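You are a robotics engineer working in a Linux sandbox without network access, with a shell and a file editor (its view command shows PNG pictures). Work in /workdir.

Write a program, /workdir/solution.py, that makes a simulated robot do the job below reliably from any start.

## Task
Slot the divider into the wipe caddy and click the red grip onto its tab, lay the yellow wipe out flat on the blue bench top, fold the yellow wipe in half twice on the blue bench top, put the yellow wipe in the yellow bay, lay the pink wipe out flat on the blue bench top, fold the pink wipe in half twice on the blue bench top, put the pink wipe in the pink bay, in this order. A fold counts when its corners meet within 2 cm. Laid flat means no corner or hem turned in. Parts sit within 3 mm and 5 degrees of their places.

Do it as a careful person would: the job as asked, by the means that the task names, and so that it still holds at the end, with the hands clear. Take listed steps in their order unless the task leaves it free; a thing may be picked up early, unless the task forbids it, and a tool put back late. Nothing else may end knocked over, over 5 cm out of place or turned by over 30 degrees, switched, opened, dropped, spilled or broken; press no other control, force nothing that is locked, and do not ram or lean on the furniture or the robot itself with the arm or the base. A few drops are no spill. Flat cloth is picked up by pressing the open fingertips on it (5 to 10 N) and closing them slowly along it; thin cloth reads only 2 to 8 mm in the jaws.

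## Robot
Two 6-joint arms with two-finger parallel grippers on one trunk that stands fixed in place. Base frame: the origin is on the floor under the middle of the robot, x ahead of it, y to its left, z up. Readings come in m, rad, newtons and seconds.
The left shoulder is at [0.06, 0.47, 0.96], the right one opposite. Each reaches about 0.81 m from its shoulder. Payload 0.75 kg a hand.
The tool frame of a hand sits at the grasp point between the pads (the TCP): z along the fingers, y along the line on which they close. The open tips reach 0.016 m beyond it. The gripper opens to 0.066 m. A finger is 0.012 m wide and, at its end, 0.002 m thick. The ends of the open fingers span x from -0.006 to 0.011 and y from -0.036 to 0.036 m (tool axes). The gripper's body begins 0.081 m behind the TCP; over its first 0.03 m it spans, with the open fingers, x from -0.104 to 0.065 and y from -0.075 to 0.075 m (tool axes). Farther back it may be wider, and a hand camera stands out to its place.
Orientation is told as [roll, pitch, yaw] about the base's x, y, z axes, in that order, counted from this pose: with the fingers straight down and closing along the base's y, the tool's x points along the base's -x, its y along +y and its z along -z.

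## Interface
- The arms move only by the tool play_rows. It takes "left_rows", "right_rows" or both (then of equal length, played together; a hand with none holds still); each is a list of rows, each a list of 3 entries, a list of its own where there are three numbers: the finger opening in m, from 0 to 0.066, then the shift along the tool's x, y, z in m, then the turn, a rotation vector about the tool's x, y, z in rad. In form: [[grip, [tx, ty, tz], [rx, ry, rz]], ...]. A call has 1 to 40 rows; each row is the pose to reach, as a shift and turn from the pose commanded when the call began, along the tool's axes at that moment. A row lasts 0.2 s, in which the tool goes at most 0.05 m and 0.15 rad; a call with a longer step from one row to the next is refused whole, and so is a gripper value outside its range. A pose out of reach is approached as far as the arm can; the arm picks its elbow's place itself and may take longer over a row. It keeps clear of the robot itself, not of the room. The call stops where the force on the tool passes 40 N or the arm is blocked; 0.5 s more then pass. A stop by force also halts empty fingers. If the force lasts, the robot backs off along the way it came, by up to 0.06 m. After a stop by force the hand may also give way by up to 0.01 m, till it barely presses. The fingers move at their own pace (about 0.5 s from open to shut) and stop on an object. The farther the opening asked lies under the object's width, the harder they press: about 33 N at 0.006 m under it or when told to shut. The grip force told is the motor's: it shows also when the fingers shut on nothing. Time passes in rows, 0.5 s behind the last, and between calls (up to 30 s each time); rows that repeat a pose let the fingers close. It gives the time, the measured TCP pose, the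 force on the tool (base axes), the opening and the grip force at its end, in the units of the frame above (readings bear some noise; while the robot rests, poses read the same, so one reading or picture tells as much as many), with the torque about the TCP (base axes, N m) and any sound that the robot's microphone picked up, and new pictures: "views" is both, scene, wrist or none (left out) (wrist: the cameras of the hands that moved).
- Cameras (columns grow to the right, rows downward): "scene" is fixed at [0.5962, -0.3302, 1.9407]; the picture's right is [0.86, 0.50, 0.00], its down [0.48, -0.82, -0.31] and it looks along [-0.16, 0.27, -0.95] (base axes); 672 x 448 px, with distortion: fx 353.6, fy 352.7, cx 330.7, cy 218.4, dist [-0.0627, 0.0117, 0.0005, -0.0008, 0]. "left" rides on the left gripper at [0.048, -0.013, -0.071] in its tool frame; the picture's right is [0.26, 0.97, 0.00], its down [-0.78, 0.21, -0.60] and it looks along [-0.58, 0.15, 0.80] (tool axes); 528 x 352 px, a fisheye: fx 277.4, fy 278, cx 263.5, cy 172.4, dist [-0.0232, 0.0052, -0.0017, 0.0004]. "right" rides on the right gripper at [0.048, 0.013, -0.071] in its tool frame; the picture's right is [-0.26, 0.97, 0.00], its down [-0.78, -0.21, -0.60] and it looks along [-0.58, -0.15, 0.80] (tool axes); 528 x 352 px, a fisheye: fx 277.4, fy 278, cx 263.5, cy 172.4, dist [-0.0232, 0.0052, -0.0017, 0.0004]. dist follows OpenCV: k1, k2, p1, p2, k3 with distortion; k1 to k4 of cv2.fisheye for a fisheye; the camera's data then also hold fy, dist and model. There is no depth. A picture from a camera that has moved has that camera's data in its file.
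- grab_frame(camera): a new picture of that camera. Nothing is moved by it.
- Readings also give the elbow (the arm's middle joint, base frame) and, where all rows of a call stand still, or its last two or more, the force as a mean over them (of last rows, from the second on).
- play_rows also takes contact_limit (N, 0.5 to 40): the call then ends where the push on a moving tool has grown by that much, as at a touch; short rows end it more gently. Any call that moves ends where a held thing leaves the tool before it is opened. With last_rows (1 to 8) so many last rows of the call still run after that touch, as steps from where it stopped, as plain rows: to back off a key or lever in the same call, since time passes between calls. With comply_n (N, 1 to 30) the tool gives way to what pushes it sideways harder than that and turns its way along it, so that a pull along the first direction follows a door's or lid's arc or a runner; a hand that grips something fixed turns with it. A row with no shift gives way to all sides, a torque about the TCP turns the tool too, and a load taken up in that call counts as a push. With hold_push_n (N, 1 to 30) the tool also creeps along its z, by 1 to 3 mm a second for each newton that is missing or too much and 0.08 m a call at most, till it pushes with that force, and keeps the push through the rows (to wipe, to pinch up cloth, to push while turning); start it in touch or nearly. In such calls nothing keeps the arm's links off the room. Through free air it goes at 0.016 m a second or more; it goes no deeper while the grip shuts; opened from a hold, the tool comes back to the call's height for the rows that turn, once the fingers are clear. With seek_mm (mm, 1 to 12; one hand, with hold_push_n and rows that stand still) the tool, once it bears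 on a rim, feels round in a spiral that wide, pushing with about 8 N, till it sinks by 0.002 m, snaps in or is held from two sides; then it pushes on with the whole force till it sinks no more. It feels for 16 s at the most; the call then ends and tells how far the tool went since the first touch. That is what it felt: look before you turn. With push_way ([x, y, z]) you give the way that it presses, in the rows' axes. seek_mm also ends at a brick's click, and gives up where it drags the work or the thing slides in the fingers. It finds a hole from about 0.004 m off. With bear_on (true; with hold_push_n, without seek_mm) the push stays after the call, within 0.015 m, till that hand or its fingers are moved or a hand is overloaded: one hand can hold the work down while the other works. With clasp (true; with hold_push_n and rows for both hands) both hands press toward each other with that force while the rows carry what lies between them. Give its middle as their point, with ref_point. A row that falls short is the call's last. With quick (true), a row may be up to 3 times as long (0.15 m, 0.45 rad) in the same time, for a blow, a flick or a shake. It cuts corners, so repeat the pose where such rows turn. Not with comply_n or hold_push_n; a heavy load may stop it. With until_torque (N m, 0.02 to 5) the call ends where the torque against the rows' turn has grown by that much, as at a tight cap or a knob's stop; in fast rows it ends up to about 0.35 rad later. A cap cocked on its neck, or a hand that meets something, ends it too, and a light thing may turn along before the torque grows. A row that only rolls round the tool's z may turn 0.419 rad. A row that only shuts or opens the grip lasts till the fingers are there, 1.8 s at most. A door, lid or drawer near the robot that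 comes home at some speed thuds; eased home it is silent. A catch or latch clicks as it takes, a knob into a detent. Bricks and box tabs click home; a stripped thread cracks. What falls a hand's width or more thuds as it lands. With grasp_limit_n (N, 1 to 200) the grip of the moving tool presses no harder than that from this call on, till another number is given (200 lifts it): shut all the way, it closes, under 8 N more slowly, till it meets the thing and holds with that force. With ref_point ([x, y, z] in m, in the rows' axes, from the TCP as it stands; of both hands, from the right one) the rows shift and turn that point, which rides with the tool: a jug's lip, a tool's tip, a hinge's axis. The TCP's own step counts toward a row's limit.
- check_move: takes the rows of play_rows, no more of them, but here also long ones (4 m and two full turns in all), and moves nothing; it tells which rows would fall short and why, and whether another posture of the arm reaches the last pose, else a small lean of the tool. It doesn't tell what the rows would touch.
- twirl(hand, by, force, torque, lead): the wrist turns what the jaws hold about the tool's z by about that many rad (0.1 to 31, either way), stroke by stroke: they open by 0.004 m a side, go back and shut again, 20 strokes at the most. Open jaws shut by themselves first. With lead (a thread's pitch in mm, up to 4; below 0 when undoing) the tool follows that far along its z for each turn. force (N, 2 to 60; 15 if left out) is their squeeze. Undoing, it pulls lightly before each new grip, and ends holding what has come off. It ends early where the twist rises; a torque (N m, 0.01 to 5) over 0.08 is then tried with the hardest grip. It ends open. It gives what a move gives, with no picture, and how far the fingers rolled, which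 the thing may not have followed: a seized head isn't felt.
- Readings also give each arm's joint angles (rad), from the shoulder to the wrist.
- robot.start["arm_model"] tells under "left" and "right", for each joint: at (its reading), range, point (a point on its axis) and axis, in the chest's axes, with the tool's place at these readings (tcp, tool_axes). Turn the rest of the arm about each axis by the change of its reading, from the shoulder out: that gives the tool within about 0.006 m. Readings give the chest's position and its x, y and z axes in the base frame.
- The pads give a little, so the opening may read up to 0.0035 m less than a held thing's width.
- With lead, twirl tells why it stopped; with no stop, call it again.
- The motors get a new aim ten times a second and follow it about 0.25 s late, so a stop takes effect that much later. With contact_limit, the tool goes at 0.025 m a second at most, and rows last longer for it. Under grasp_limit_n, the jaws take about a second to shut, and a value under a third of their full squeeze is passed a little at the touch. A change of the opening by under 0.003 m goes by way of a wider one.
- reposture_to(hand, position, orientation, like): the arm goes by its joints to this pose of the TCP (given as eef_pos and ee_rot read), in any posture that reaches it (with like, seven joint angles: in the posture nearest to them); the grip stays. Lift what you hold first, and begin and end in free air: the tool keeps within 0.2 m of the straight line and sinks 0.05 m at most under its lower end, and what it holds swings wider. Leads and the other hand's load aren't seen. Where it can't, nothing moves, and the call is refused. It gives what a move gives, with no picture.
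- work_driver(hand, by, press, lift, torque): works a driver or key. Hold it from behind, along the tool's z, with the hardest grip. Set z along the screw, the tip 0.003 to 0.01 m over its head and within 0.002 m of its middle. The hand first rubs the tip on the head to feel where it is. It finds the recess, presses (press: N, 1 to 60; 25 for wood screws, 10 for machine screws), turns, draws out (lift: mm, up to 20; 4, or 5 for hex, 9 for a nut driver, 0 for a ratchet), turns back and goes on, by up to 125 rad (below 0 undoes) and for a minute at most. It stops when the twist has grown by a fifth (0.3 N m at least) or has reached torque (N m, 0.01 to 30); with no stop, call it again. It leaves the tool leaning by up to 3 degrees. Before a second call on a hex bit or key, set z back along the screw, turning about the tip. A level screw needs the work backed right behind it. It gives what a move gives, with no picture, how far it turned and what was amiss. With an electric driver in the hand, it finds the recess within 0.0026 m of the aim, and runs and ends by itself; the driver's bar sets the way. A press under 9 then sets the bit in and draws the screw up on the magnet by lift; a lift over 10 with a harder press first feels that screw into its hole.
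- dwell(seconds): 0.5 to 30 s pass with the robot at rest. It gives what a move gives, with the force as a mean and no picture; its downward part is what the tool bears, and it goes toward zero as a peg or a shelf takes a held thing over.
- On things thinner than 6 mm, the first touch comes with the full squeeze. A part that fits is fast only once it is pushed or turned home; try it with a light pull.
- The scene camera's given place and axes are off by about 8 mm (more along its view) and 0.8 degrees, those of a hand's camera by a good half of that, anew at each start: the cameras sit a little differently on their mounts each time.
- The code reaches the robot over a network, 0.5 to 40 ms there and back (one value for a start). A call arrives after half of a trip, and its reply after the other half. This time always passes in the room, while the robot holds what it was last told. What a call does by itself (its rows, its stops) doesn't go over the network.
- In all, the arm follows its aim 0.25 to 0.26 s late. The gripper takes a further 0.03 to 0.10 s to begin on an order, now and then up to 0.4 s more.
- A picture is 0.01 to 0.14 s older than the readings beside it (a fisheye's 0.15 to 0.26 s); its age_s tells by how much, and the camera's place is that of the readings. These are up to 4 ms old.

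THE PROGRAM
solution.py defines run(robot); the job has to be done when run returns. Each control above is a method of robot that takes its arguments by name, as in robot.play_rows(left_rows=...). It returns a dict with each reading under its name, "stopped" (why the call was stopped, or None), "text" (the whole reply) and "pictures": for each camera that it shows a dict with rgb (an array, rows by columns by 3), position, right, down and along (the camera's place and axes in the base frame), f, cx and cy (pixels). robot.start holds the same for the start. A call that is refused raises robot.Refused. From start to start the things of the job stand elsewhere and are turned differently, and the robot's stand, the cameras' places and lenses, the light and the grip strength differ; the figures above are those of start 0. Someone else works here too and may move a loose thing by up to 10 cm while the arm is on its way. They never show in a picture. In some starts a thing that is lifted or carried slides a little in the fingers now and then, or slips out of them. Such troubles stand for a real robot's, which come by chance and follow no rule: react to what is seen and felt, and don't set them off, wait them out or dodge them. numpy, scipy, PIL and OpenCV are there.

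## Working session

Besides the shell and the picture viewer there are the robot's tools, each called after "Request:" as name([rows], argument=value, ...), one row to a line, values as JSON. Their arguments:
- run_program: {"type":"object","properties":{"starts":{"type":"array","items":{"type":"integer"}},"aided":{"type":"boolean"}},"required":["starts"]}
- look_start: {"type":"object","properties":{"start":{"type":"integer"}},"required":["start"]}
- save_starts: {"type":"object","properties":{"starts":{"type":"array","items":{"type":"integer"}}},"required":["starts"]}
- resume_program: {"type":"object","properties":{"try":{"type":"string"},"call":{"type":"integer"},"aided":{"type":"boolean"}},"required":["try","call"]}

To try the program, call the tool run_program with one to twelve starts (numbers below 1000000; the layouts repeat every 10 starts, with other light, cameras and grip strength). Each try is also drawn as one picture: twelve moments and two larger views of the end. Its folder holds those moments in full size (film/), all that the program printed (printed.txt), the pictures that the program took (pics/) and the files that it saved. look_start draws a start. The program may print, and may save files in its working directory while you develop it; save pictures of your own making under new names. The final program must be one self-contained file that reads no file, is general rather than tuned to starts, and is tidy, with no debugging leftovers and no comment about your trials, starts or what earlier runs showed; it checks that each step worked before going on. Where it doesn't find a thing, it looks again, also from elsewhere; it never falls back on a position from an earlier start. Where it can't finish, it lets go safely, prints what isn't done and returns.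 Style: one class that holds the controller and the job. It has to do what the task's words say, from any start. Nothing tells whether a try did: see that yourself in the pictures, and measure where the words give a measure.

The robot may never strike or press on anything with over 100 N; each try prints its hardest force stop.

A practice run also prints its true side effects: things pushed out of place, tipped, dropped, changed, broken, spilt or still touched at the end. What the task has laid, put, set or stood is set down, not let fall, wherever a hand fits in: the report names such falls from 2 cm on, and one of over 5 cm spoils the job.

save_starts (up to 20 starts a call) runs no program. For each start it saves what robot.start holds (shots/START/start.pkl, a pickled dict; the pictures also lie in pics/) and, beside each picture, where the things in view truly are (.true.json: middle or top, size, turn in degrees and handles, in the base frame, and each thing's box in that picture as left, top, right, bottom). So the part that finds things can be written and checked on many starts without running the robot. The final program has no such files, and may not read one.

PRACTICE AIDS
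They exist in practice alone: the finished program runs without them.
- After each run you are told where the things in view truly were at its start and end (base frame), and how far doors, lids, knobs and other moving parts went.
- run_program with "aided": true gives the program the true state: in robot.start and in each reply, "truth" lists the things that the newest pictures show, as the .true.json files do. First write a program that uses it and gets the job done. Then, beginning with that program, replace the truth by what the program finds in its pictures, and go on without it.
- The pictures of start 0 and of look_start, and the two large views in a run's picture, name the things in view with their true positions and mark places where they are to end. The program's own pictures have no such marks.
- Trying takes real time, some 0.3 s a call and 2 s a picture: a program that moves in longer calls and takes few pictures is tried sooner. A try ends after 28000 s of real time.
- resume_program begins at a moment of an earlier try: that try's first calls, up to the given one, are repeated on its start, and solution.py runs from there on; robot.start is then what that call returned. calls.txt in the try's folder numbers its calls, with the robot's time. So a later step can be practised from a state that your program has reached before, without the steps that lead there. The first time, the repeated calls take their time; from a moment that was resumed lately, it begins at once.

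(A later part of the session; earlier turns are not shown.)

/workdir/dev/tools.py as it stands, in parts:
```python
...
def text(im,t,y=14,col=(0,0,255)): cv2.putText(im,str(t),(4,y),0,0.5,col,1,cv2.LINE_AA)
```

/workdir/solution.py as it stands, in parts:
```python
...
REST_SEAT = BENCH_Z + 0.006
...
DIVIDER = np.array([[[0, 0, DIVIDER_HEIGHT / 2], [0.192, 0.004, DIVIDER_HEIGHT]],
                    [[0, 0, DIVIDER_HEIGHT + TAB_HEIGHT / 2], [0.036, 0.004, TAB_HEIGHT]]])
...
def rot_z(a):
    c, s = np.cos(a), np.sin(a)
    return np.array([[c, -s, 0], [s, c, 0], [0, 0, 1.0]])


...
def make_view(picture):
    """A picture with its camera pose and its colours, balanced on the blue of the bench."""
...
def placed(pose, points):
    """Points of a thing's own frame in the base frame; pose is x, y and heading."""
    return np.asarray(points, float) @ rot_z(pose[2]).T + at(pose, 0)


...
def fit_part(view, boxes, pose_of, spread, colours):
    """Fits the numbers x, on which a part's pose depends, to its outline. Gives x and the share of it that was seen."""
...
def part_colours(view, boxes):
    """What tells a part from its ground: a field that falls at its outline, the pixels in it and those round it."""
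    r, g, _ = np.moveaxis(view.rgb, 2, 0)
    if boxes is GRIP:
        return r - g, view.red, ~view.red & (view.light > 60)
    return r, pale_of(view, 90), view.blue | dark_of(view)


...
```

```bash
cd /workdir; ls runs/114_start30/pics | tr '\n' ' '; grep -n "def find_divider" -A48 dev/*.py | cut -d- -f3- ; grep -n "def survey" -A32 dev/core.py; grep -n "def look" -A22 dev/core.py; grep -n "def park" -A22 dev/core.py
```

```text
000_left.json 000_left.png 000_right.json 000_right.png 000_scene.json 000_scene.png 005_scene.json 005_scene.png 008_right.json 008_right.png 010_right.json 010_right.png 013_right.json 013_right.png 015_right.json 015_right.png 018_right.json 018_right.png 023_left.json 023_left.png 025_left.json 025_left.png 028_left.json 028_left.png 030_left.json 030_left.png 033_scene.json 033_scene.png 034_scene.json 034_scene.png 038_right.json 038_right.png 041_right.json 041_right.png 050_right.json 050_right.png 067_scene.json 067_scene.png 070_right.json 070_right.png 073_scene.json 073_scene.png 076_right.json 076_right.png 079_scene.json 079_scene.png 082_right.json 082_right.png 085_scene.json 085_scene.png 088_right.json 088_right.png 091_scene.json 091_scene.png 094_right.json 094_right.png 097_scene.json 097_scene.png 100_right.json 100_right.png 103_scene.json 103_scene.png 106_right.json 106_right.png dev/pvis.py:9:def find_divider(view, bench, caddy):
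    """The x, y and heading of the divider, a long pale plate in a black rest, or None."""
    z = REST_SEAT + 0.027
    free = map_polygon(outline_of(bench, BENCH_SIZE)) & ~map_polygon(outline_of(caddy, np.add(CADDY_SIZE, 0.012)))
    free &= ~grown(to_map(view, view.yellow | view.pink, z), 5)
    pale, dark = to_map(view, pale_of(view, 90), z) & free, to_map(view, dark_of(view), z) & free
    for rest in blobs(shrunk(grown(dark, 5), 5), 250):
        middle, length, width, yaw = box_of(map_points(np.argwhere(rest)))
        if abs(length - REST_SIZE[0]) < 0.025 and width < REST_SIZE[1] + 0.02:
            plate = map_points(np.argwhere(pale & map_polygon(rectangle(middle, 0.22, 0.07, yaw)) & grown(rest, 22)))
            along, aside = ((plate - middle) @ rot_z(yaw))[:, :2].T
            if len(plate) > 60 and np.ptp(along) > 0.1:
                return np.r_[(middle + rot_z(yaw) @ [0, np.median(aside), 0])[:2], yaw]
    return None


def find_grip(view, bench, z=BENCH_Z + GRIP_SIZE[2] / 2):
    """The x, y and heading of the red grip, or None."""
    for blob in blobs(to_map(view, view.red, z) & map_polygon(outline_of(bench, BENCH_SIZE)), 80):
        points = map_points(np.argwhere(blob))
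        if len(points) < 900:
            return np.r_[points.mean(0)[:2], heading(np.linalg.eigh(np.cov(points[:, :2].T))[1][:, 1])]
    return None


def silhouette(boxes, eye):
    """Points on the outline of some boxes as seen from eye, with the edge's direction and the way out at each."""
    lines = []
    for middle, size in boxes:
        for along, a, b in (np.roll(np.eye(3), k, 0) for k in range(3)):
            for one, other in ((a, b), (a, -b), (-a, b), (-a, -b)):
                centre, length = middle + (one + other) * size / 2, along @ size
                if ((eye - centre) @ one > 0) != ((eye - centre) @ other > 0):
                    lines += [(centre + t * length * along, along, unit(one + other))
                              for t in np.linspace(-0.4, 0.4, max(3, int(length / 0.005)))]
    return np.moveaxis(np.array(lines), 1, 0)


def fit_part(view, boxes, pose_of, spread, colours):
    """Fits the numbers x, on which a part's pose depends, to its outline. Gives x and the share of it that was seen."""
    x, share = np.zeros(len(spread)), 0.0
    for reach, scale in ((22, 6), (9, 2.5), (4, 1)):
        position, axes = pose_of(x)
        own, own_alongs, own_outs = silhouette(boxes, (view.place - position) @ axes)
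        found, pixels = find_edges(view, *colours, position + own @ axes.T, own_alongs @ axes.T, own_outs @ axes.T, reach)
        if len(found) < 6:
            return x, 0.0
        seen = rays(view, pixels)

325:    def survey(self):
326-        """Takes an overview and notes the caddy's place if it has been moved."""
327-        view, caddy = self.overview(self.caddy)
328-        if apart(caddy, self.caddy) > 0.003:
329-            self.caddy = caddy
330-        return view
331-
332-    def calibration_poses(self, hand):
333-        """Varied poses from which a hand sees the labels and the edges of the bench."""
334-        if hand == "right":
335-            spots = [(-0.10, 0.0, 0.21, 0.0, 0.0), (-0.02, -0.08, 0.15, 1.3, 0.0), (-0.14, -0.04, 0.12, 0.3, 0.3),
336-                     (-0.03, 0.08, 0.15, -1.3, 0.1), (-0.10, 0.22, 0.17, -0.7, 0.5)]
337-        else:
338-            spots = [(-0.10, 0.25, 0.21, -0.9, 0.2), (-0.13, 0.16, 0.14, -0.4, 0.5), (0.02, 0.30, 0.15, -1.7, 0.3),
339-                     (-0.12, 0.42, 0.24, -1.1, 0.0)]
340-        for x, y, height, yaw, lean in spots:
341-            position = placed(self.caddy, [x, y, BENCH_Z + height])
342-            for more in np.arange(0, 0.8, 0.05):
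343-                axes = attitude(self.caddy[2] + yaw, lean + more, self.bearing(hand, position))
344-                if self.reaches(hand, position, axes, 0.02):
345-                    yield position, axes
346-                    break
347-
348-    def calibrate(self):
349-        """Fits the joint offsets, the cameras' mounts and the furniture's place to pictures of it.
350-
351-        Gives whether the caddy has stood still meanwhile."""
352-        scene, self.caddy = self.overview()
353-        self.bench = find_bench(scene)
354-        first = dict(self.mount), self.scene_pose, np.r_[self.caddy, self.bench]
355-        arm_spread = [0.03, 0.012, 0.012, 0.08, 0.04, 0.06] + [0.004] * 3 + [0.008] * 3
356-        spread = np.array(arm_spread * 2 + [0.008] * 3 + [0.012] * 3 + [0.05] * 6)
357-        shots = [("scene", scene)]
284:    def look(self, camera):
285-        """A new view with the calibrated pose of its camera; a hand should have come to rest."""
286-        view = make_view(self.robot.grab_frame(camera=camera)["pictures"][camera])
287-        if camera == "scene":
288-            view.place, view.axes = self.scene_pose
289-        else:
290-            view.joints = self.read_joints(camera)
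291-            view.place, view.axes = self.camera_pose(camera, view.joints, self.offset[camera], self.mount[camera])
292-        return view
293-
294-    def camera_pose(self, hand, q, offset, mount):
295-        position, axes = self.forward(hand, q + offset)
296-        return position + axes @ mount[0], axes @ mount[1]
297-
298-    def fit_caddy(self, view, caddy):
299-        """The caddy's pose fitted to its edges in a view, or None where too few of them are seen."""
300-        for reach, scale in ((9, 3), (4, 1)):
301-            edges = furniture_edges(view, caddy, self.bench, reach, bench_too=False)
302-            if len(edges[0]) < 25:
303-                return None
304-            fit = least_squares(lambda pose: furniture_misfit(view, view.place, view.axes, pose, self.bench, edges),
305-                                caddy, x_scale=[1, 1, 5], loss="cauchy", f_scale=scale, max_nfev=12)
306-            caddy = fit.x
274:    def park(self, hands=HANDS, aside=0.0):
275-        """Takes the hands out of the scene camera's way."""
276-        poses = {hand: (self.shoulder[hand] + [0.19 - aside / 2, (0.08 + aside) * SIDE[hand], 0.08], attitude(0.4 * SIDE[hand]))
277-                 for hand in hands}
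278-        poses = {hand: pose for hand, pose in poses.items() if np.linalg.norm(pose[0] - self.target(hand)[0]) > 0.02}
279-        if poses:
280-            self.swing(poses)
281-
282-    # ------------------------------------------------------------ looking
283-
284-    def look(self, camera):
285-        """A new view with the calibrated pose of its camera; a hand should have come to rest."""
286-        view = make_view(self.robot.grab_frame(camera=camera)["pictures"][camera])
287-        if camera == "scene":
288-            view.place, view.axes = self.scene_pose
289-        else:
290-            view.joints = self.read_joints(camera)
291-            view.place, view.axes = self.camera_pose(camera, view.joints, self.offset[camera], self.mount[camera])
292-        return view
293-
294-    def camera_pose(self, hand, q, offset, mount):
295-        position, axes = self.forward(hand, q + offset)
296-        return position + axes @ mount[0], axes @ mount[1]
```

View /workdir/runs/114_start33/film.png

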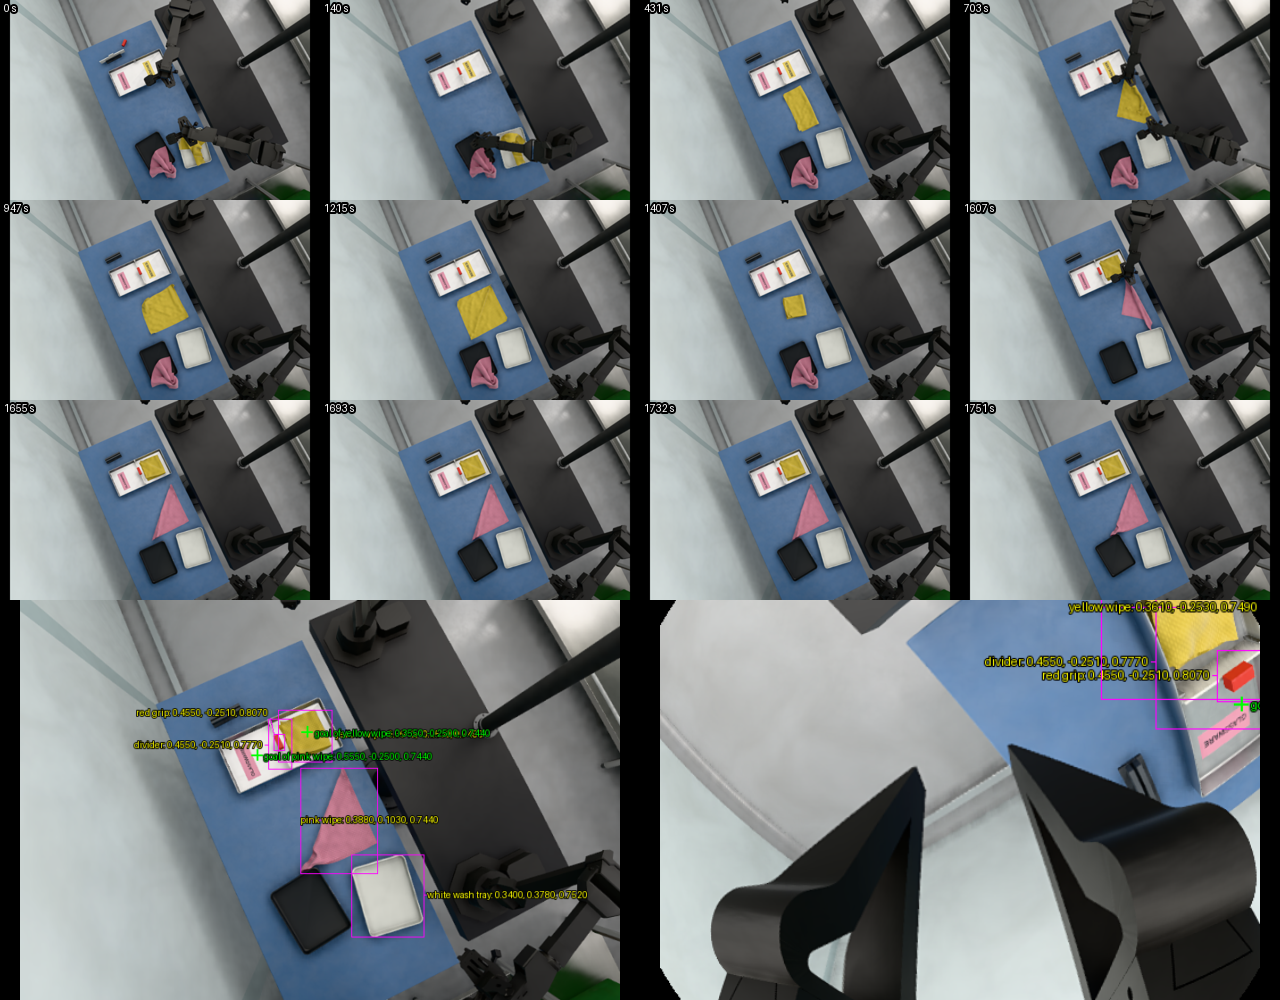

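View /workdir/runs/114_start36/film.png

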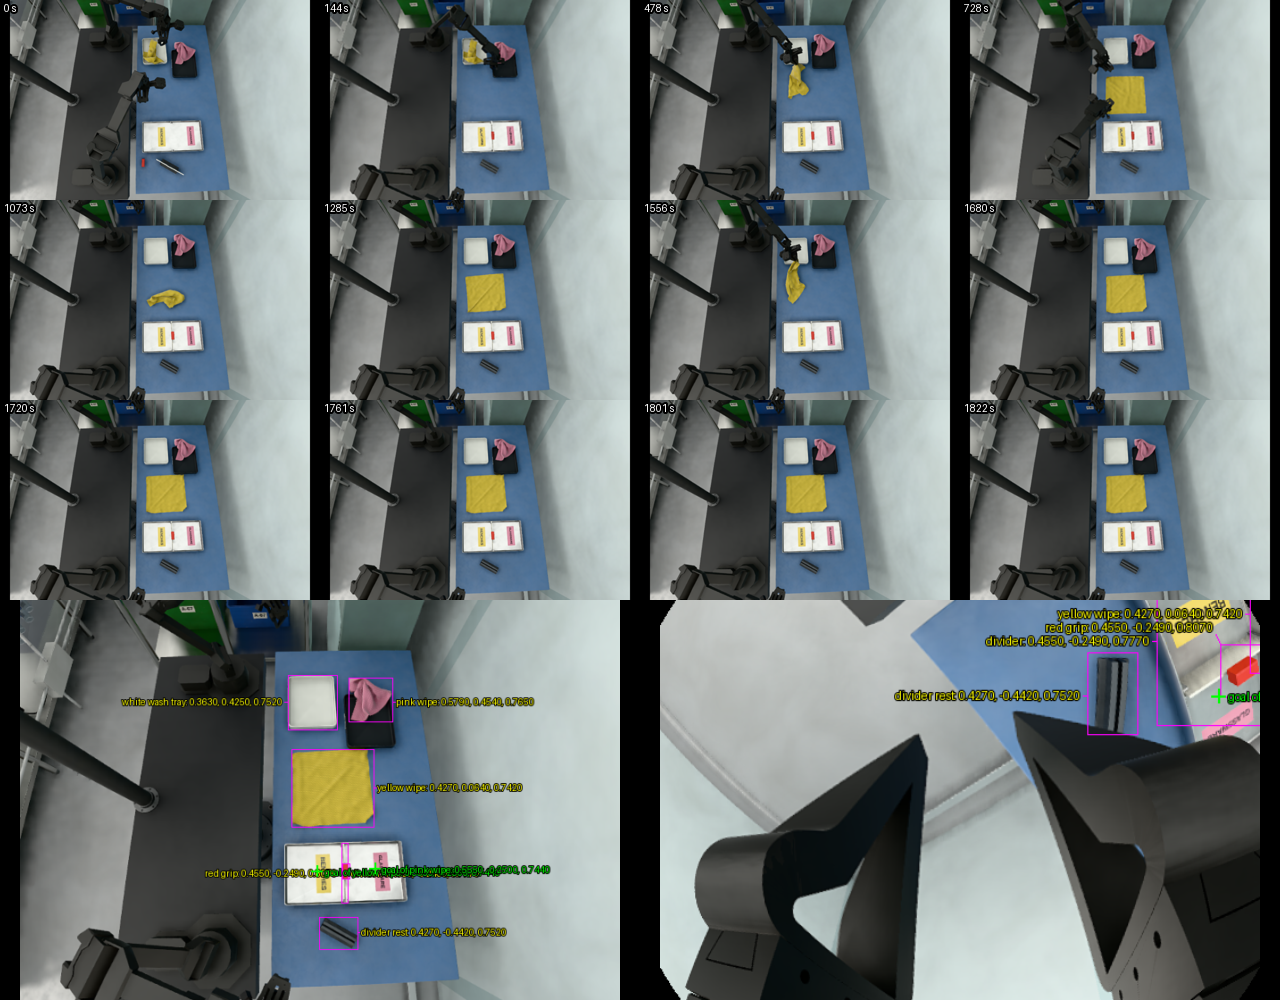

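View /workdir/runs/114_start38/film.png

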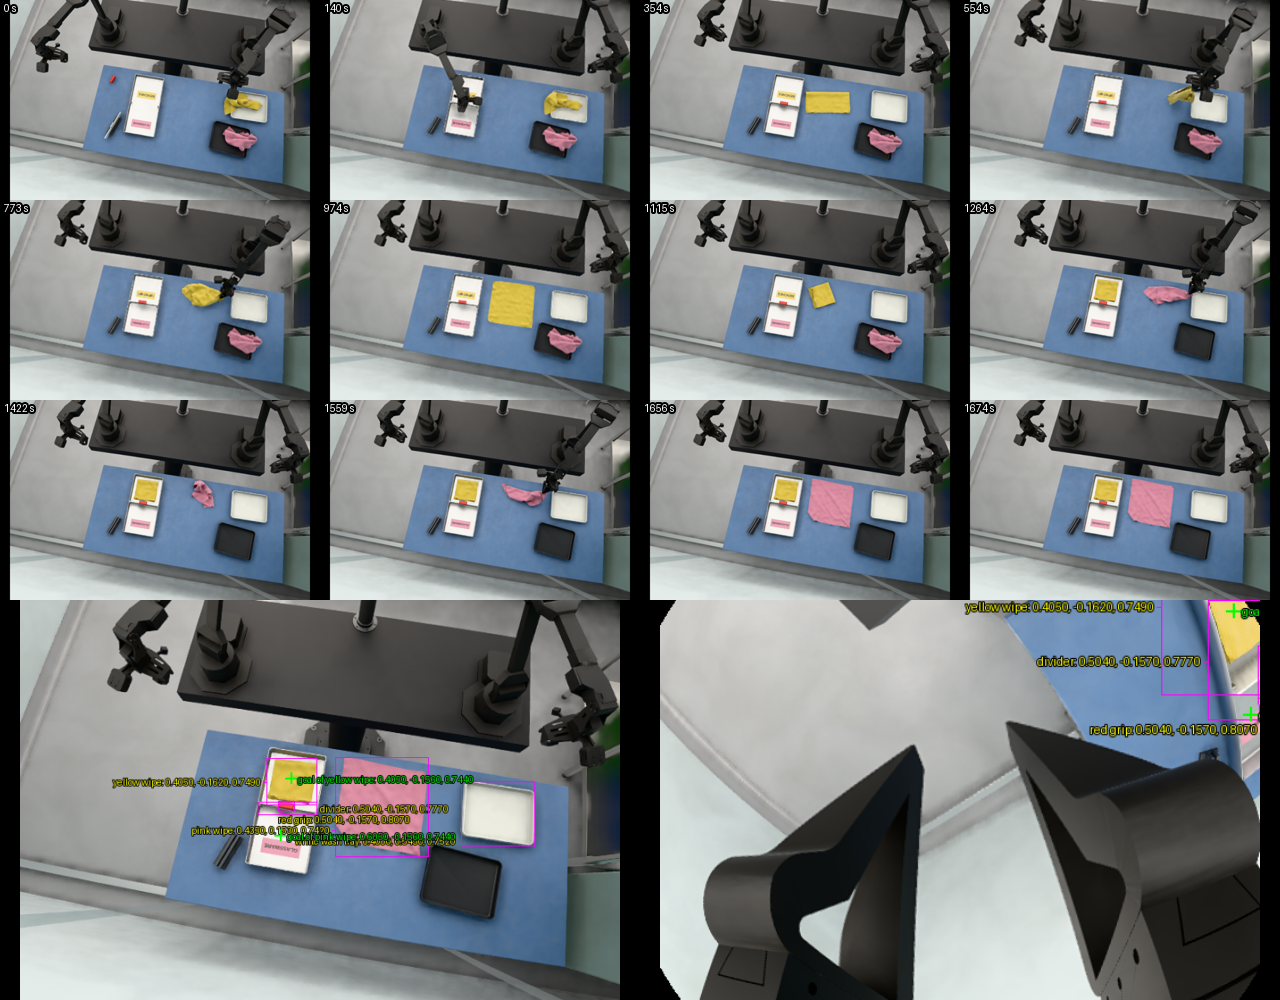

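```bash
cd /workdir; python3 - <<'E'
from PIL import Image
d='runs/114_start30/pics/'
n=['038_right','041_right','050_right','070_right','076_right','106_right']
W=Image.new('RGB',(528*3,352*2))
for i,k in enumerate(n): W.paste(Image.open(d+k+'.png').convert('RGB'),(528*(i%3),352*(i//3)))
W.save('/tmp/s30.png')
E
sed -n 50,80p dev/pvis.py; grep -n "def find_edges" -A32 dev/vis.py; grep -n "def pale_of" -A8 dev/*.py; grep -n "def dark_of" -A5 dev/*.py; grep -n "def make_view" -A24 dev/vis.py; cat b.sh; cat cmd.txt
```

```text
    for reach, scale in ((22, 6), (9, 2.5), (4, 1)):
        position, axes = pose_of(x)
        own, own_alongs, own_outs = silhouette(boxes, (view.place - position) @ axes)
        found, pixels = find_edges(view, *colours, position + own @ axes.T, own_alongs @ axes.T, own_outs @ axes.T, reach)
        if len(found) < 6:
            return x, 0.0
        seen = rays(view, pixels)

        def misfit(x):
            position, axes = pose_of(x)
            errors = line_misfit(view, view.place, seen, position + own[found] @ axes.T, own_alongs[found] @ axes.T) / scale
            return np.r_[np.sign(errors) * np.sqrt(np.log1p(errors ** 2)), x / spread]

        result = least_squares(misfit, x, x_scale=spread, max_nfev=12)
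        x, share = result.x, np.sum(np.abs(result.fun[:len(found)]) < 1) / len(own)
    return x, share


def part_colours(view, boxes):
    """What tells a part from its ground: a field that falls at its outline, the pixels in it and those round it."""
    r, g, _ = np.moveaxis(view.rgb, 2, 0)
    if boxes is GRIP:
        return r - g, view.red, ~view.red & (view.light > 60)
    return r, pale_of(view, 90), view.blue | dark_of(view)
65:def find_edges(view, field, inner, outer, points, alongs, outs, reach):
66-    """Looks across a modelled edge for the place where field falls from inner to outer pixels.
67-
68-    Gives the indices of the points for which one was found, and its pixel for each."""
69-    pixels = project(view, points)
70-    tangent = project(view, points + 0.001 * alongs) - pixels
71-    normal = tangent[:, ::-1] * [1, -1] / (np.linalg.norm(tangent, axis=1, keepdims=True) + 1e-9)
72-    normal *= np.sign(np.sum(normal * (project(view, points + 0.001 * outs) - pixels), 1))[:, None]
73-    steps = np.arange(-reach - 3, reach + 3.1, 0.5)
74-    line = pixels[:, None] + steps[None, :, None] * normal[:, None]
75-    values = sample(field, line)
76-    fall = values[:, 4:-8] - values[:, 8:-4]
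77-    fits = (sample(inner, line[:, :-12]) > 0.5) & (sample(outer, line[:, 12:]) > 0.5) & in_frame(view, line[:, 6:-6])
78-    best = np.argmax(np.where(fits, fall, -1) * (1 - 0.4 * np.abs(steps[6:-6]) / reach), 1)
79-    found = np.flatnonzero(fits[np.arange(len(best)), best] & (best > 0) & (best < fall.shape[1] - 1)
80-                           & ((points - view.place) @ view.axes[:, 2] > 0))
81-    left, mid, right = (fall[found, best[found] + k] for k in (-1, 0, 1))
82-    shift = np.clip((right - left) / (2 * np.maximum(2 * mid - left - right, 1e-6)), -2, 2)
83-    return found, pixels[found] + (steps[6:-6][best[found]] + 0.5 * shift)[:, None] * normal[found]
84-
85-
86-def line_misfit(view, place, seen, points, alongs):
87-    """How many pixels the rays that were seen pass beside their modelled lines."""
88-    normals = np.cross(points - place, alongs)
89-    return view.lens["f"] * np.sum(seen * normals, 1) / np.linalg.norm(normals, axis=1)
90-
91-
92-def map_points(cells, z=BENCH_Z):
93-    """Base points of map cells (row, column)."""
94-    xy = MAP_CORNER + np.asarray(cells, float) * CELL
95-    return np.concatenate([xy, np.full(xy.shape[:-1] + (1,), z)], -1)
96-
97-
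dev/vis.py:145:def pale_of(view, least=100):
dev/vis.py-146-    return (view.light > least) & ~view.blue & ~view.yellow & ~view.pink & ~view.red
dev/vis.py-147-
dev/vis.py-148-
dev/vis.py-149-# ---------------------------------------------------------------- the bench and the caddy
dev/vis.py-150-
dev/vis.py-151-def find_caddy(view):
dev/vis.py-152-    """The caddy's x, y and heading from its two labels, or None."""
dev/vis.py-153-    pale = to_map(view, pale_of(view), CADDY_FLOOR)
dev/pvis.py:5:def dark_of(view):
dev/pvis.py-6-    return view.light < 0.5 * np.median(view.light[view.blue] if view.blue.any() else view.light)
dev/pvis.py-7-
dev/pvis.py-8-
dev/pvis.py-9-def find_divider(view, bench, caddy):
dev/pvis.py-10-    """The x, y and heading of the divider, a long pale plate in a black rest, or None."""
5:def make_view(picture):
6-    """A picture with its camera pose and its colours, balanced on the blue of the bench."""
7-    rgb = cv2.GaussianBlur(picture["rgb"].astype(np.float32), (0, 0), 0.6) + 4.0
8-    u, v = np.log(rgb[..., 0] / rgb[..., 1]), np.log(rgb[..., 2] / rgb[..., 1])
9-    light = rgb.max(2)
10-    bench = (v - u > 0.3) & (v - u < 0.95) & (u < -0.08) & (v > 0.1) & (light > 80)
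11-    if bench.sum() > 1500:
12-        u -= np.clip(np.median(u[bench]) + 0.29, -0.12, 0.12)
13-        v -= np.clip(np.median(v[bench]) - 0.25, -0.12, 0.12)
14-    place, axes = camera_of(picture)
15-    lit = light > 45
16-    return SimpleNamespace(
17-        lens=picture, place=place, axes=axes, rgb=rgb, light=light, u=u, v=v,
18-        blue=lit & (v - u > 0.3) & (u < -0.1) & (v > 0.08),
19-        yellow=lit & (v < -0.3) & (u > -0.15) & (u < 0.45),
20-        pink=lit & (u > 0.2) & (v > -0.06) & (v > 0.5 * u - 0.36),
21-        red=lit & (u > 0.6) & (v < 0.5 * u - 0.36))
22-
23-
24-def project(view, points):
25-    return to_pixels(view.lens, (np.asarray(points, float) - view.place) @ view.axes)
26-
27-
28-def rays(view, pixels):
29-    return to_rays(view.lens, pixels) @ view.axes.T
#!/bin/bash
cd /workdir; ./build.sh core.py parts.py trays.py cloth.py spread.py fold.py job.py "$@" harness.py dbg.py
job.cap = 640
for step in (job.prepare, job.slot_divider, job.click_grip, job.make_room):
    step()
try:
    job.put_away('yellow')
except RuntimeError as e:
    log('NOT DONE', e)
```

View /tmp/s30.png

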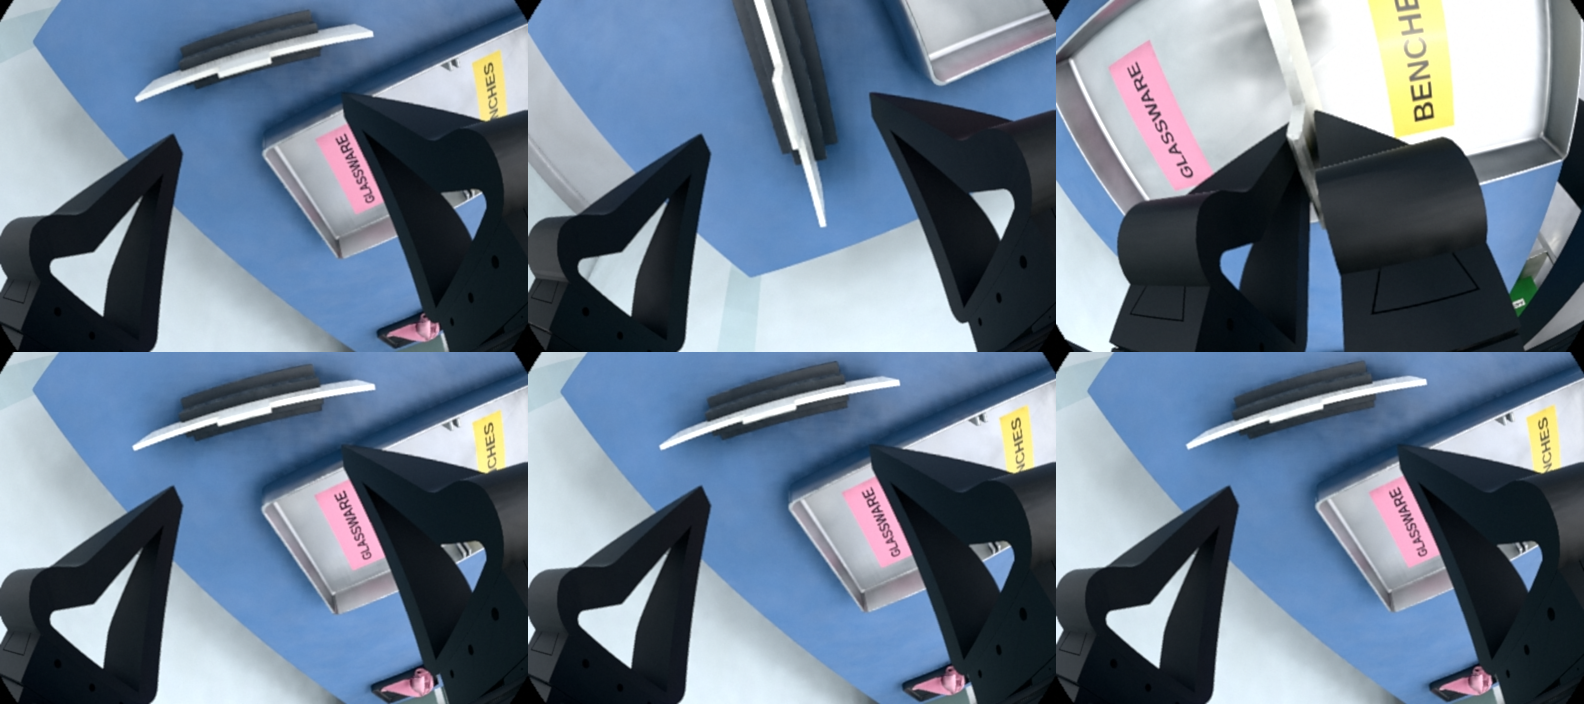

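```bash
cd /workdir; cat runs/114_start30/pics/070_right.json | head -c 700; echo; cat > /tmp/lean.py <<'E'
import sys, json; sys.path.insert(0,'/workdir')
import numpy as np
from PIL import Image
import solution as S
from solution import *
def load(n):
    d='/workdir/runs/114_start30/pics/'+n
    j=json.load(open(d+'.json')); j['rgb']=np.array(Image.open(d+'.png').convert('RGB'))
    return make_view(j)
for n,p0 in (('038_right',[0.617,-0.428,-0.279]),('041_right',[0.617,-0.428,-0.279]),('070_right',[0.618,-0.431,-0.279]),('106_right',[0.618,-0.431,-0.279])):
    v=load(n)
    for lean in (0,0.04,-0.04,0.08,-0.08,0.12,-0.12,0.18,-0.18):
        pose=np.array(p0)
        R=Rotation.from_rotvec([lean,0,0]).as_matrix()
        f=lambda x:(placed(pose,[x[0],x[1],REST_SEAT]),rot_z(pose[2]+x[2])@R)
        x,share=fit_part(v,DIVIDER,f,np.array([0.02,0.02,0.2]),part_colours(v,DIVIDER))
        print(n,lean,(x*1000).round(1),round(share,2))
E
python3 /tmp/lean.py; python3 - <<'E'
from PIL import Image
d='/workdir/runs/114_start30/pics/'
W=Image.new('RGB',(1200,1000))
for i,k in enumerate(['038_right','070_right']): W.paste(Image.open(d+k+'.png').convert('RGB').crop((110,0,410,125)).resize((1200,500),Image.BICUBIC),(0,500*i))
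W.save('/tmp/s30b.png')
E
```

```text
{"position": [0.583, -0.4697, 0.9795], "right": [-0.8568, 0.5144, 0.036], "down": [0.4143, 0.6451, 0.6421], "along": [0.307, 0.565, -0.7658], "f": 277.4, "cx": 263.5, "cy": 172.4, "fy": 278.0, "dist": [-0.0232, 0.0052, -0.0017, 0.0004], "model": "fisheye", "age_s": 0.204}
038_right 0 [ -2.1   9.8 -11.5] 0.31
038_right 0.04 [-2.1 10.3 -5. ] 0.37
038_right -0.04 [-1.8  8.2 -5.2] 0.23
038_right 0.08 [ -2.4   9.3 -16.7] 0.44
038_right -0.08 [ 1.6  5.6 35.1] 0.21
038_right 0.12 [ -2.2  11.1 -14.8] 0.64
038_right -0.12 [ 0.5  3.9 45. ] 0.22
038_right 0.18 [ 1.6 12.   3.9] 0.33
038_right -0.18 [ 0.3  0.5 40.6] 0.17
041_right 0 [ -7.1   2.5 -18.6] 0.23
041_right 0.04 [ -4.7   4.2 -19.6] 0.52
041_right -0.04 [-21.2   3.3 -12.9] 0.34
041_right 0.08 [ -2.7   5.5 -29.4] 0.23
041_right -0.08 [ -3.7   0.5 -37.8] 0.26
041_right 0.12 [  5.6   4.4 -19.6] 0.36
041_right -0.12 [  9.   -1.1 -22.1] 0.4
041_right 0.18 [-15.8   7.4   2.8] 0.13
041_right -0.18 [ 10.2  -3.7 -17.8] 0.25
070_right 0 [ 3.5  8.  30.2] 0.25
070_right 0.04 [-0.3 10.1  5.8] 0.22
070_right -0.04 [ 0.1  6.1 33.5] 0.18
070_right 0.08 [ -2.1  11.7 -10.1] 0.32
070_right -0.08 [ -0.4   1.2 -16.3] 0.26
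070_right 0.12 [ -2.2  11.7 -10.8] 0.37
070_right -0.12 [ -0.4  -0.6 -16.9] 0.25
070_right 0.18 [ -2.6  13.5 -14.4] 0.6
070_right -0.18 [ -0.5  -3.4 -16.2] 0.25
106_right 0 [ 6.4  7.7 37.4] 0.25
106_right 0.04 [ 0.7  9.1 15.1] 0.25
106_right -0.04 [ -0.1   2.9 -16.4] 0.28
106_right 0.08 [ -2.5  11.3 -11.1] 0.34
106_right -0.08 [ -0.4   1.1 -17. ] 0.26
106_right 0.12 [ -2.6  11.5 -11.6] 0.46
106_right -0.12 [ -0.4  -0.7 -16.5] 0.25
106_right 0.18 [ -3.3  13.2 -14.9] 0.6
106_right -0.18 [ -0.6  -3.5 -15.5] 0.25
```

View /tmp/s30b.png

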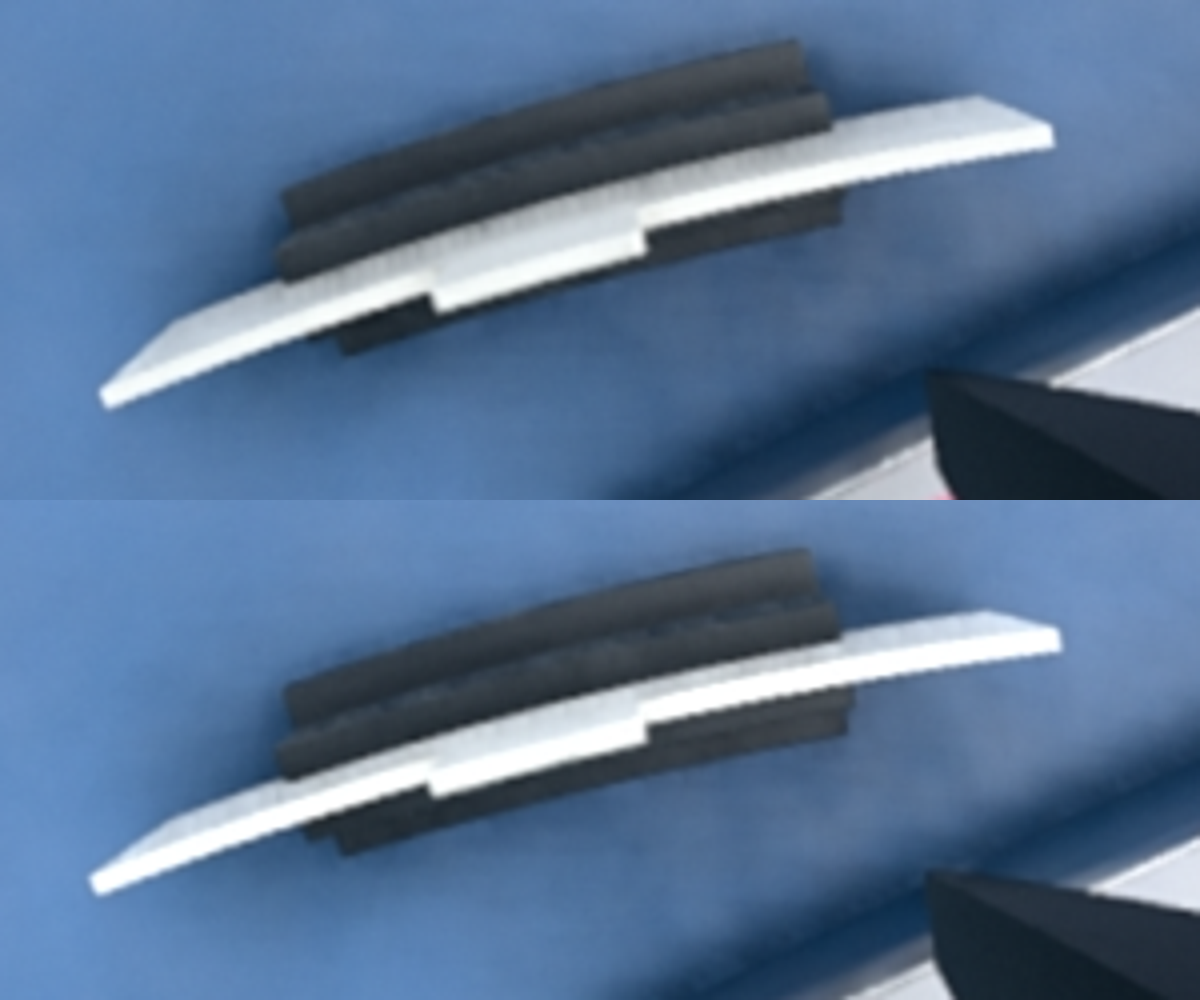

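```bash
cd /workdir; for r in runs/11[23]_start*; do echo $r; grep -E "sight_part|home|worked|taken|above" $r/printed.txt | head -8 | cut -c1-170; done; sed -n 1,60p dev/geo.py | grep -n "^def"
```

```text
runs/112_start10
runs/112_start14
runs/112_start18
runs/112_start19
runs/113_start21
runs/113_start22
runs/113_start25
runs/113_start27
5:def unit(v):
10:def wrap(angle, period=2 * np.pi):
14:def heading(v):
18:def way(angle):
22:def at(xy, z):
26:def between(rows, steps):
31:def turn(vector):
35:def turn_of(matrix):
39:def rot_z(a):
44:def rot_y(a):
49:def attitude(yaw, lean=0.0, toward=None):
55:def from_rpy(angles):
59:def to_rpy(axes):
```

```bash
cd /workdir; cat > /tmp/sheet.py <<'E'
import sys,glob,os
from PIL import Image, ImageDraw
s=sys.argv[1]; box=eval(sys.argv[2])
fs=sorted(glob.glob('/workdir/runs/114_start%s/pics/*_scene.png'%s), key=lambda f:int(os.path.basename(f).split('_')[0]))
fs=[f for f in fs if int(os.path.basename(f).split('_')[0])>100]
w,h=box[2]-box[0],box[3]-box[1]
k=0.85; w2,h2=int(w*k),int(h*k)
n=1900//w2
W=Image.new('RGB',(n*w2,h2*((len(fs)+n-1)//n)))
for i,f in enumerate(fs):
    im=Image.open(f).convert('RGB').crop(box).resize((w2,h2),Image.LANCZOS); ImageDraw.Draw(im).text((2,2),os.path.basename(f).split('_')[0],fill=(255,0,0))
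    W.paste(im,(w2*(i%n),h2*(i//n)))
W.save('/tmp/sheet%s.png'%s); print(len(fs),W.size)
E
python3 /tmp/sheet.py 33 "(270,150,440,320)"; python3 /tmp/sheet.py 36 "(275,125,435,285)"; python3 /tmp/sheet.py 38 "(320,145,490,315)"
```

```text
57 (1872, 720)
60 (1768, 680)
52 (1872, 576)
```

```bash
cd /workdir; ls runs/113_start21; for r in runs/11[23]_start*; do echo $r; cat $r/*.txt | grep -E "sight_part|home |worked|taken|above" | head -7 | cut -c1-170; done
```

```text
calls.txt
ck_177.pkl
ck_285.pkl
ck_305.pkl
ck_327.pkl
ck_86.pkl
dbg
film
film.png
log.txt
pics
plays.pkl
printed.txt
solution.py
texts.txt
runs/112_start10
[29 63s 118r] sight_part [ 12.1   1.3 -11.4] share 0.53 truth err (array([-2.4, -0.6]), np.float64(0.6))
[32 67s 125r] sight_part [-0.4 -0.1 -1.3] share 0.58 truth err (array([-2.8, -0.6]), np.float64(0.5))
[35 72s 135r] taken 0.0029
[40 79s 156r] above [0.455, -0.251, 0.831] 90.0 1 [0.797, 0.865] tool err [-0.6 -0.2 -4.6] 0.0029
[42 88s 174r] worked 0.0008
[45 91s 183r] home 0.0011139518174742014
[52 104s 208r] sight_part [-1.4  1.6 26.4] share 0.94 truth err (array([1.2, 1.4]), np.float64(0.8))
runs/112_start14
[29 64s 115r] sight_part [-10.9   0.5   3.5] share 0.57 truth err (array([-6.5, -0.9]), np.float64(-0.6))
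[32 68s 124r] sight_part [-0.3  0.2  0.8] share 0.57 truth err (array([-6.7, -0.8]), np.float64(-0.6))
[35 73s 131r] taken 0.0029
[40 77s 145r] above [0.406, -0.3, 0.836] 90.0 0 [0.803, 0.87] tool err [ 0.5  0.6 -0.9] 0.0029
[42 86s 162r] worked 0.0027
[45 89s 169r] home 0.017524194891277767
[49 101s 198r] worked 0.0099
runs/112_start18
[29 61s 114r] sight_part [-4.4  3.   8.5] share 0.58 truth err (array([-3. ,  2.3]), np.float64(0.8))
[32 65s 124r] sight_part [ 0.4 -0.5 -2.9] share 0.52 truth err (array([-2.6,  1.8]), np.float64(0.7))
[35 70s 133r] taken 0.0029
[40 75s 148r] above [0.504, -0.153, 0.829] 90.0 1 [0.795, 0.863] tool err [-0.8 -2.3 -8.4] 0.0029
[42 84s 164r] worked -0.0018
[45 87s 172r] home -0.0004270993929518241
[52 99s 197r] sight_part [ 1.5 -0.3 -2.3] share 1.00 truth err (array([ 3.7, -0.3]), np.float64(0.3))
runs/112_start19
[29 63s 114r] sight_part [-3.2  0.7  2.6] share 0.55 truth err (array([-2.6, -1.1]), np.float64(-0.1))
[32 67s 127r] sight_part [1.  0.1 1.8] share 0.54 truth err (array([-1.7, -1. ]), np.float64(0.0))
[35 72s 134r] taken 0.0028
[40 77s 152r] above [0.454, -0.251, 0.833] 90.0 0 [0.8, 0.866] tool err [-1.  -0.7 -3.7] 0.0028
[42 86s 168r] worked 0.0005
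[45 89s 177r] home 5.059861908629504e-05
[52 102s 205r] sight_part [ 2.4 -2.3  9.3] share 0.94 truth err (array([0.2, 0.8]), np.float64(0.5))
runs/113_start21
[29 63s 121r] sight_part [ 4.1 -1.3  8.5] share 0.58 truth err (array([1.5, 0.4]), np.float64(-0.1))
[32 67s 134r] sight_part [-0.8  0.2  1.1] share 0.56 truth err (array([0.7, 0.6]), np.float64(-0.0))
[35 72s 142r] taken 0.0029
[40 78s 168r] above [0.455, -0.252, 0.833] 90.0 0 [0.8, 0.867] tool err [ 0.3 -1.6 -3.2] 0.0029
[42 86s 186r] worked -0.0004
[45 90s 194r] home 1.9754776790947837e-05
[52 102s 221r] sight_part [-1.   2.2 29.3] share 0.94 truth err (array([-1.2, -0.2]), np.float64(0.3))
runs/113_start22
[29 61s 116r] sight_part [11.3 -1.2  8.1] share 0.58 truth err (array([2.3, 3.4]), np.float64(0.5))
[32 66s 127r] sight_part [ 0.3 -0.9  0.1] share 0.57 truth err (array([2.6, 2.5]), np.float64(0.5))
[35 70s 136r] taken 0.003
[40 76s 160r] above [0.505, -0.2, 0.832] 90.0 0 [0.798, 0.866] tool err [-0.4  0.1 -1.9] 0.003
[42 84s 180r] worked -0.0013
[45 87s 190r] home 0.0028378556510380015
[52 100s 216r] sight_part [  0.4   2.1 -40. ] share 0.88 truth err (array([-4.8, -0.9]), np.float64(0.9))
runs/113_start25
[29 64s 129r] sight_part [-11.1   0.7  -0.4] share 0.57 truth err (array([-0.8,  1.2]), np.float64(-0.3))
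[32 68s 142r] sight_part [ 0.1  0.2 -0.5] share 0.56 truth err (array([-0.7,  1.4]), np.float64(-0.4))
[35 73s 152r] taken 0.0031
[40 77s 171r] above [0.5, -0.253, 0.829] 90.0 1 [0.795, 0.862] tool err [-5.2 -1.7 -8.6] 0.0031
[42 85s 188r] worked -0.0005
[45 89s 197r] home -0.00034285643416098743
[52 100s 222r] sight_part [0.7 1.4 8.7] share 0.97 truth err (array([1.6, 1.4]), np.float64(0.4))
runs/113_start27
[29 64s 138r] sight_part [-6.2 -3.4 22. ] share 0.54 truth err (array([-1. ,  0.3]), np.float64(0.1))
[32 69s 147r] sight_part [-0.4  0.3  0.2] share 0.56 truth err (array([-1.4,  0.5]), np.float64(0.1))
[35 73s 155r] taken 0.0028
[40 78s 177r] above [0.453, -0.248, 0.832] 90.0 1 [0.799, 0.866] tool err [-1.6  1.4 -3.9] 0.0028
[42 86s 194r] worked -0.0005
[45 90s 201r] home 0.0007843281483792541
[52 101s 226r] sight_part [ 0.6 -0.8 31.6] share 0.97 truth err (array([-0.1,  0.7]), np.float64(0.9))
```

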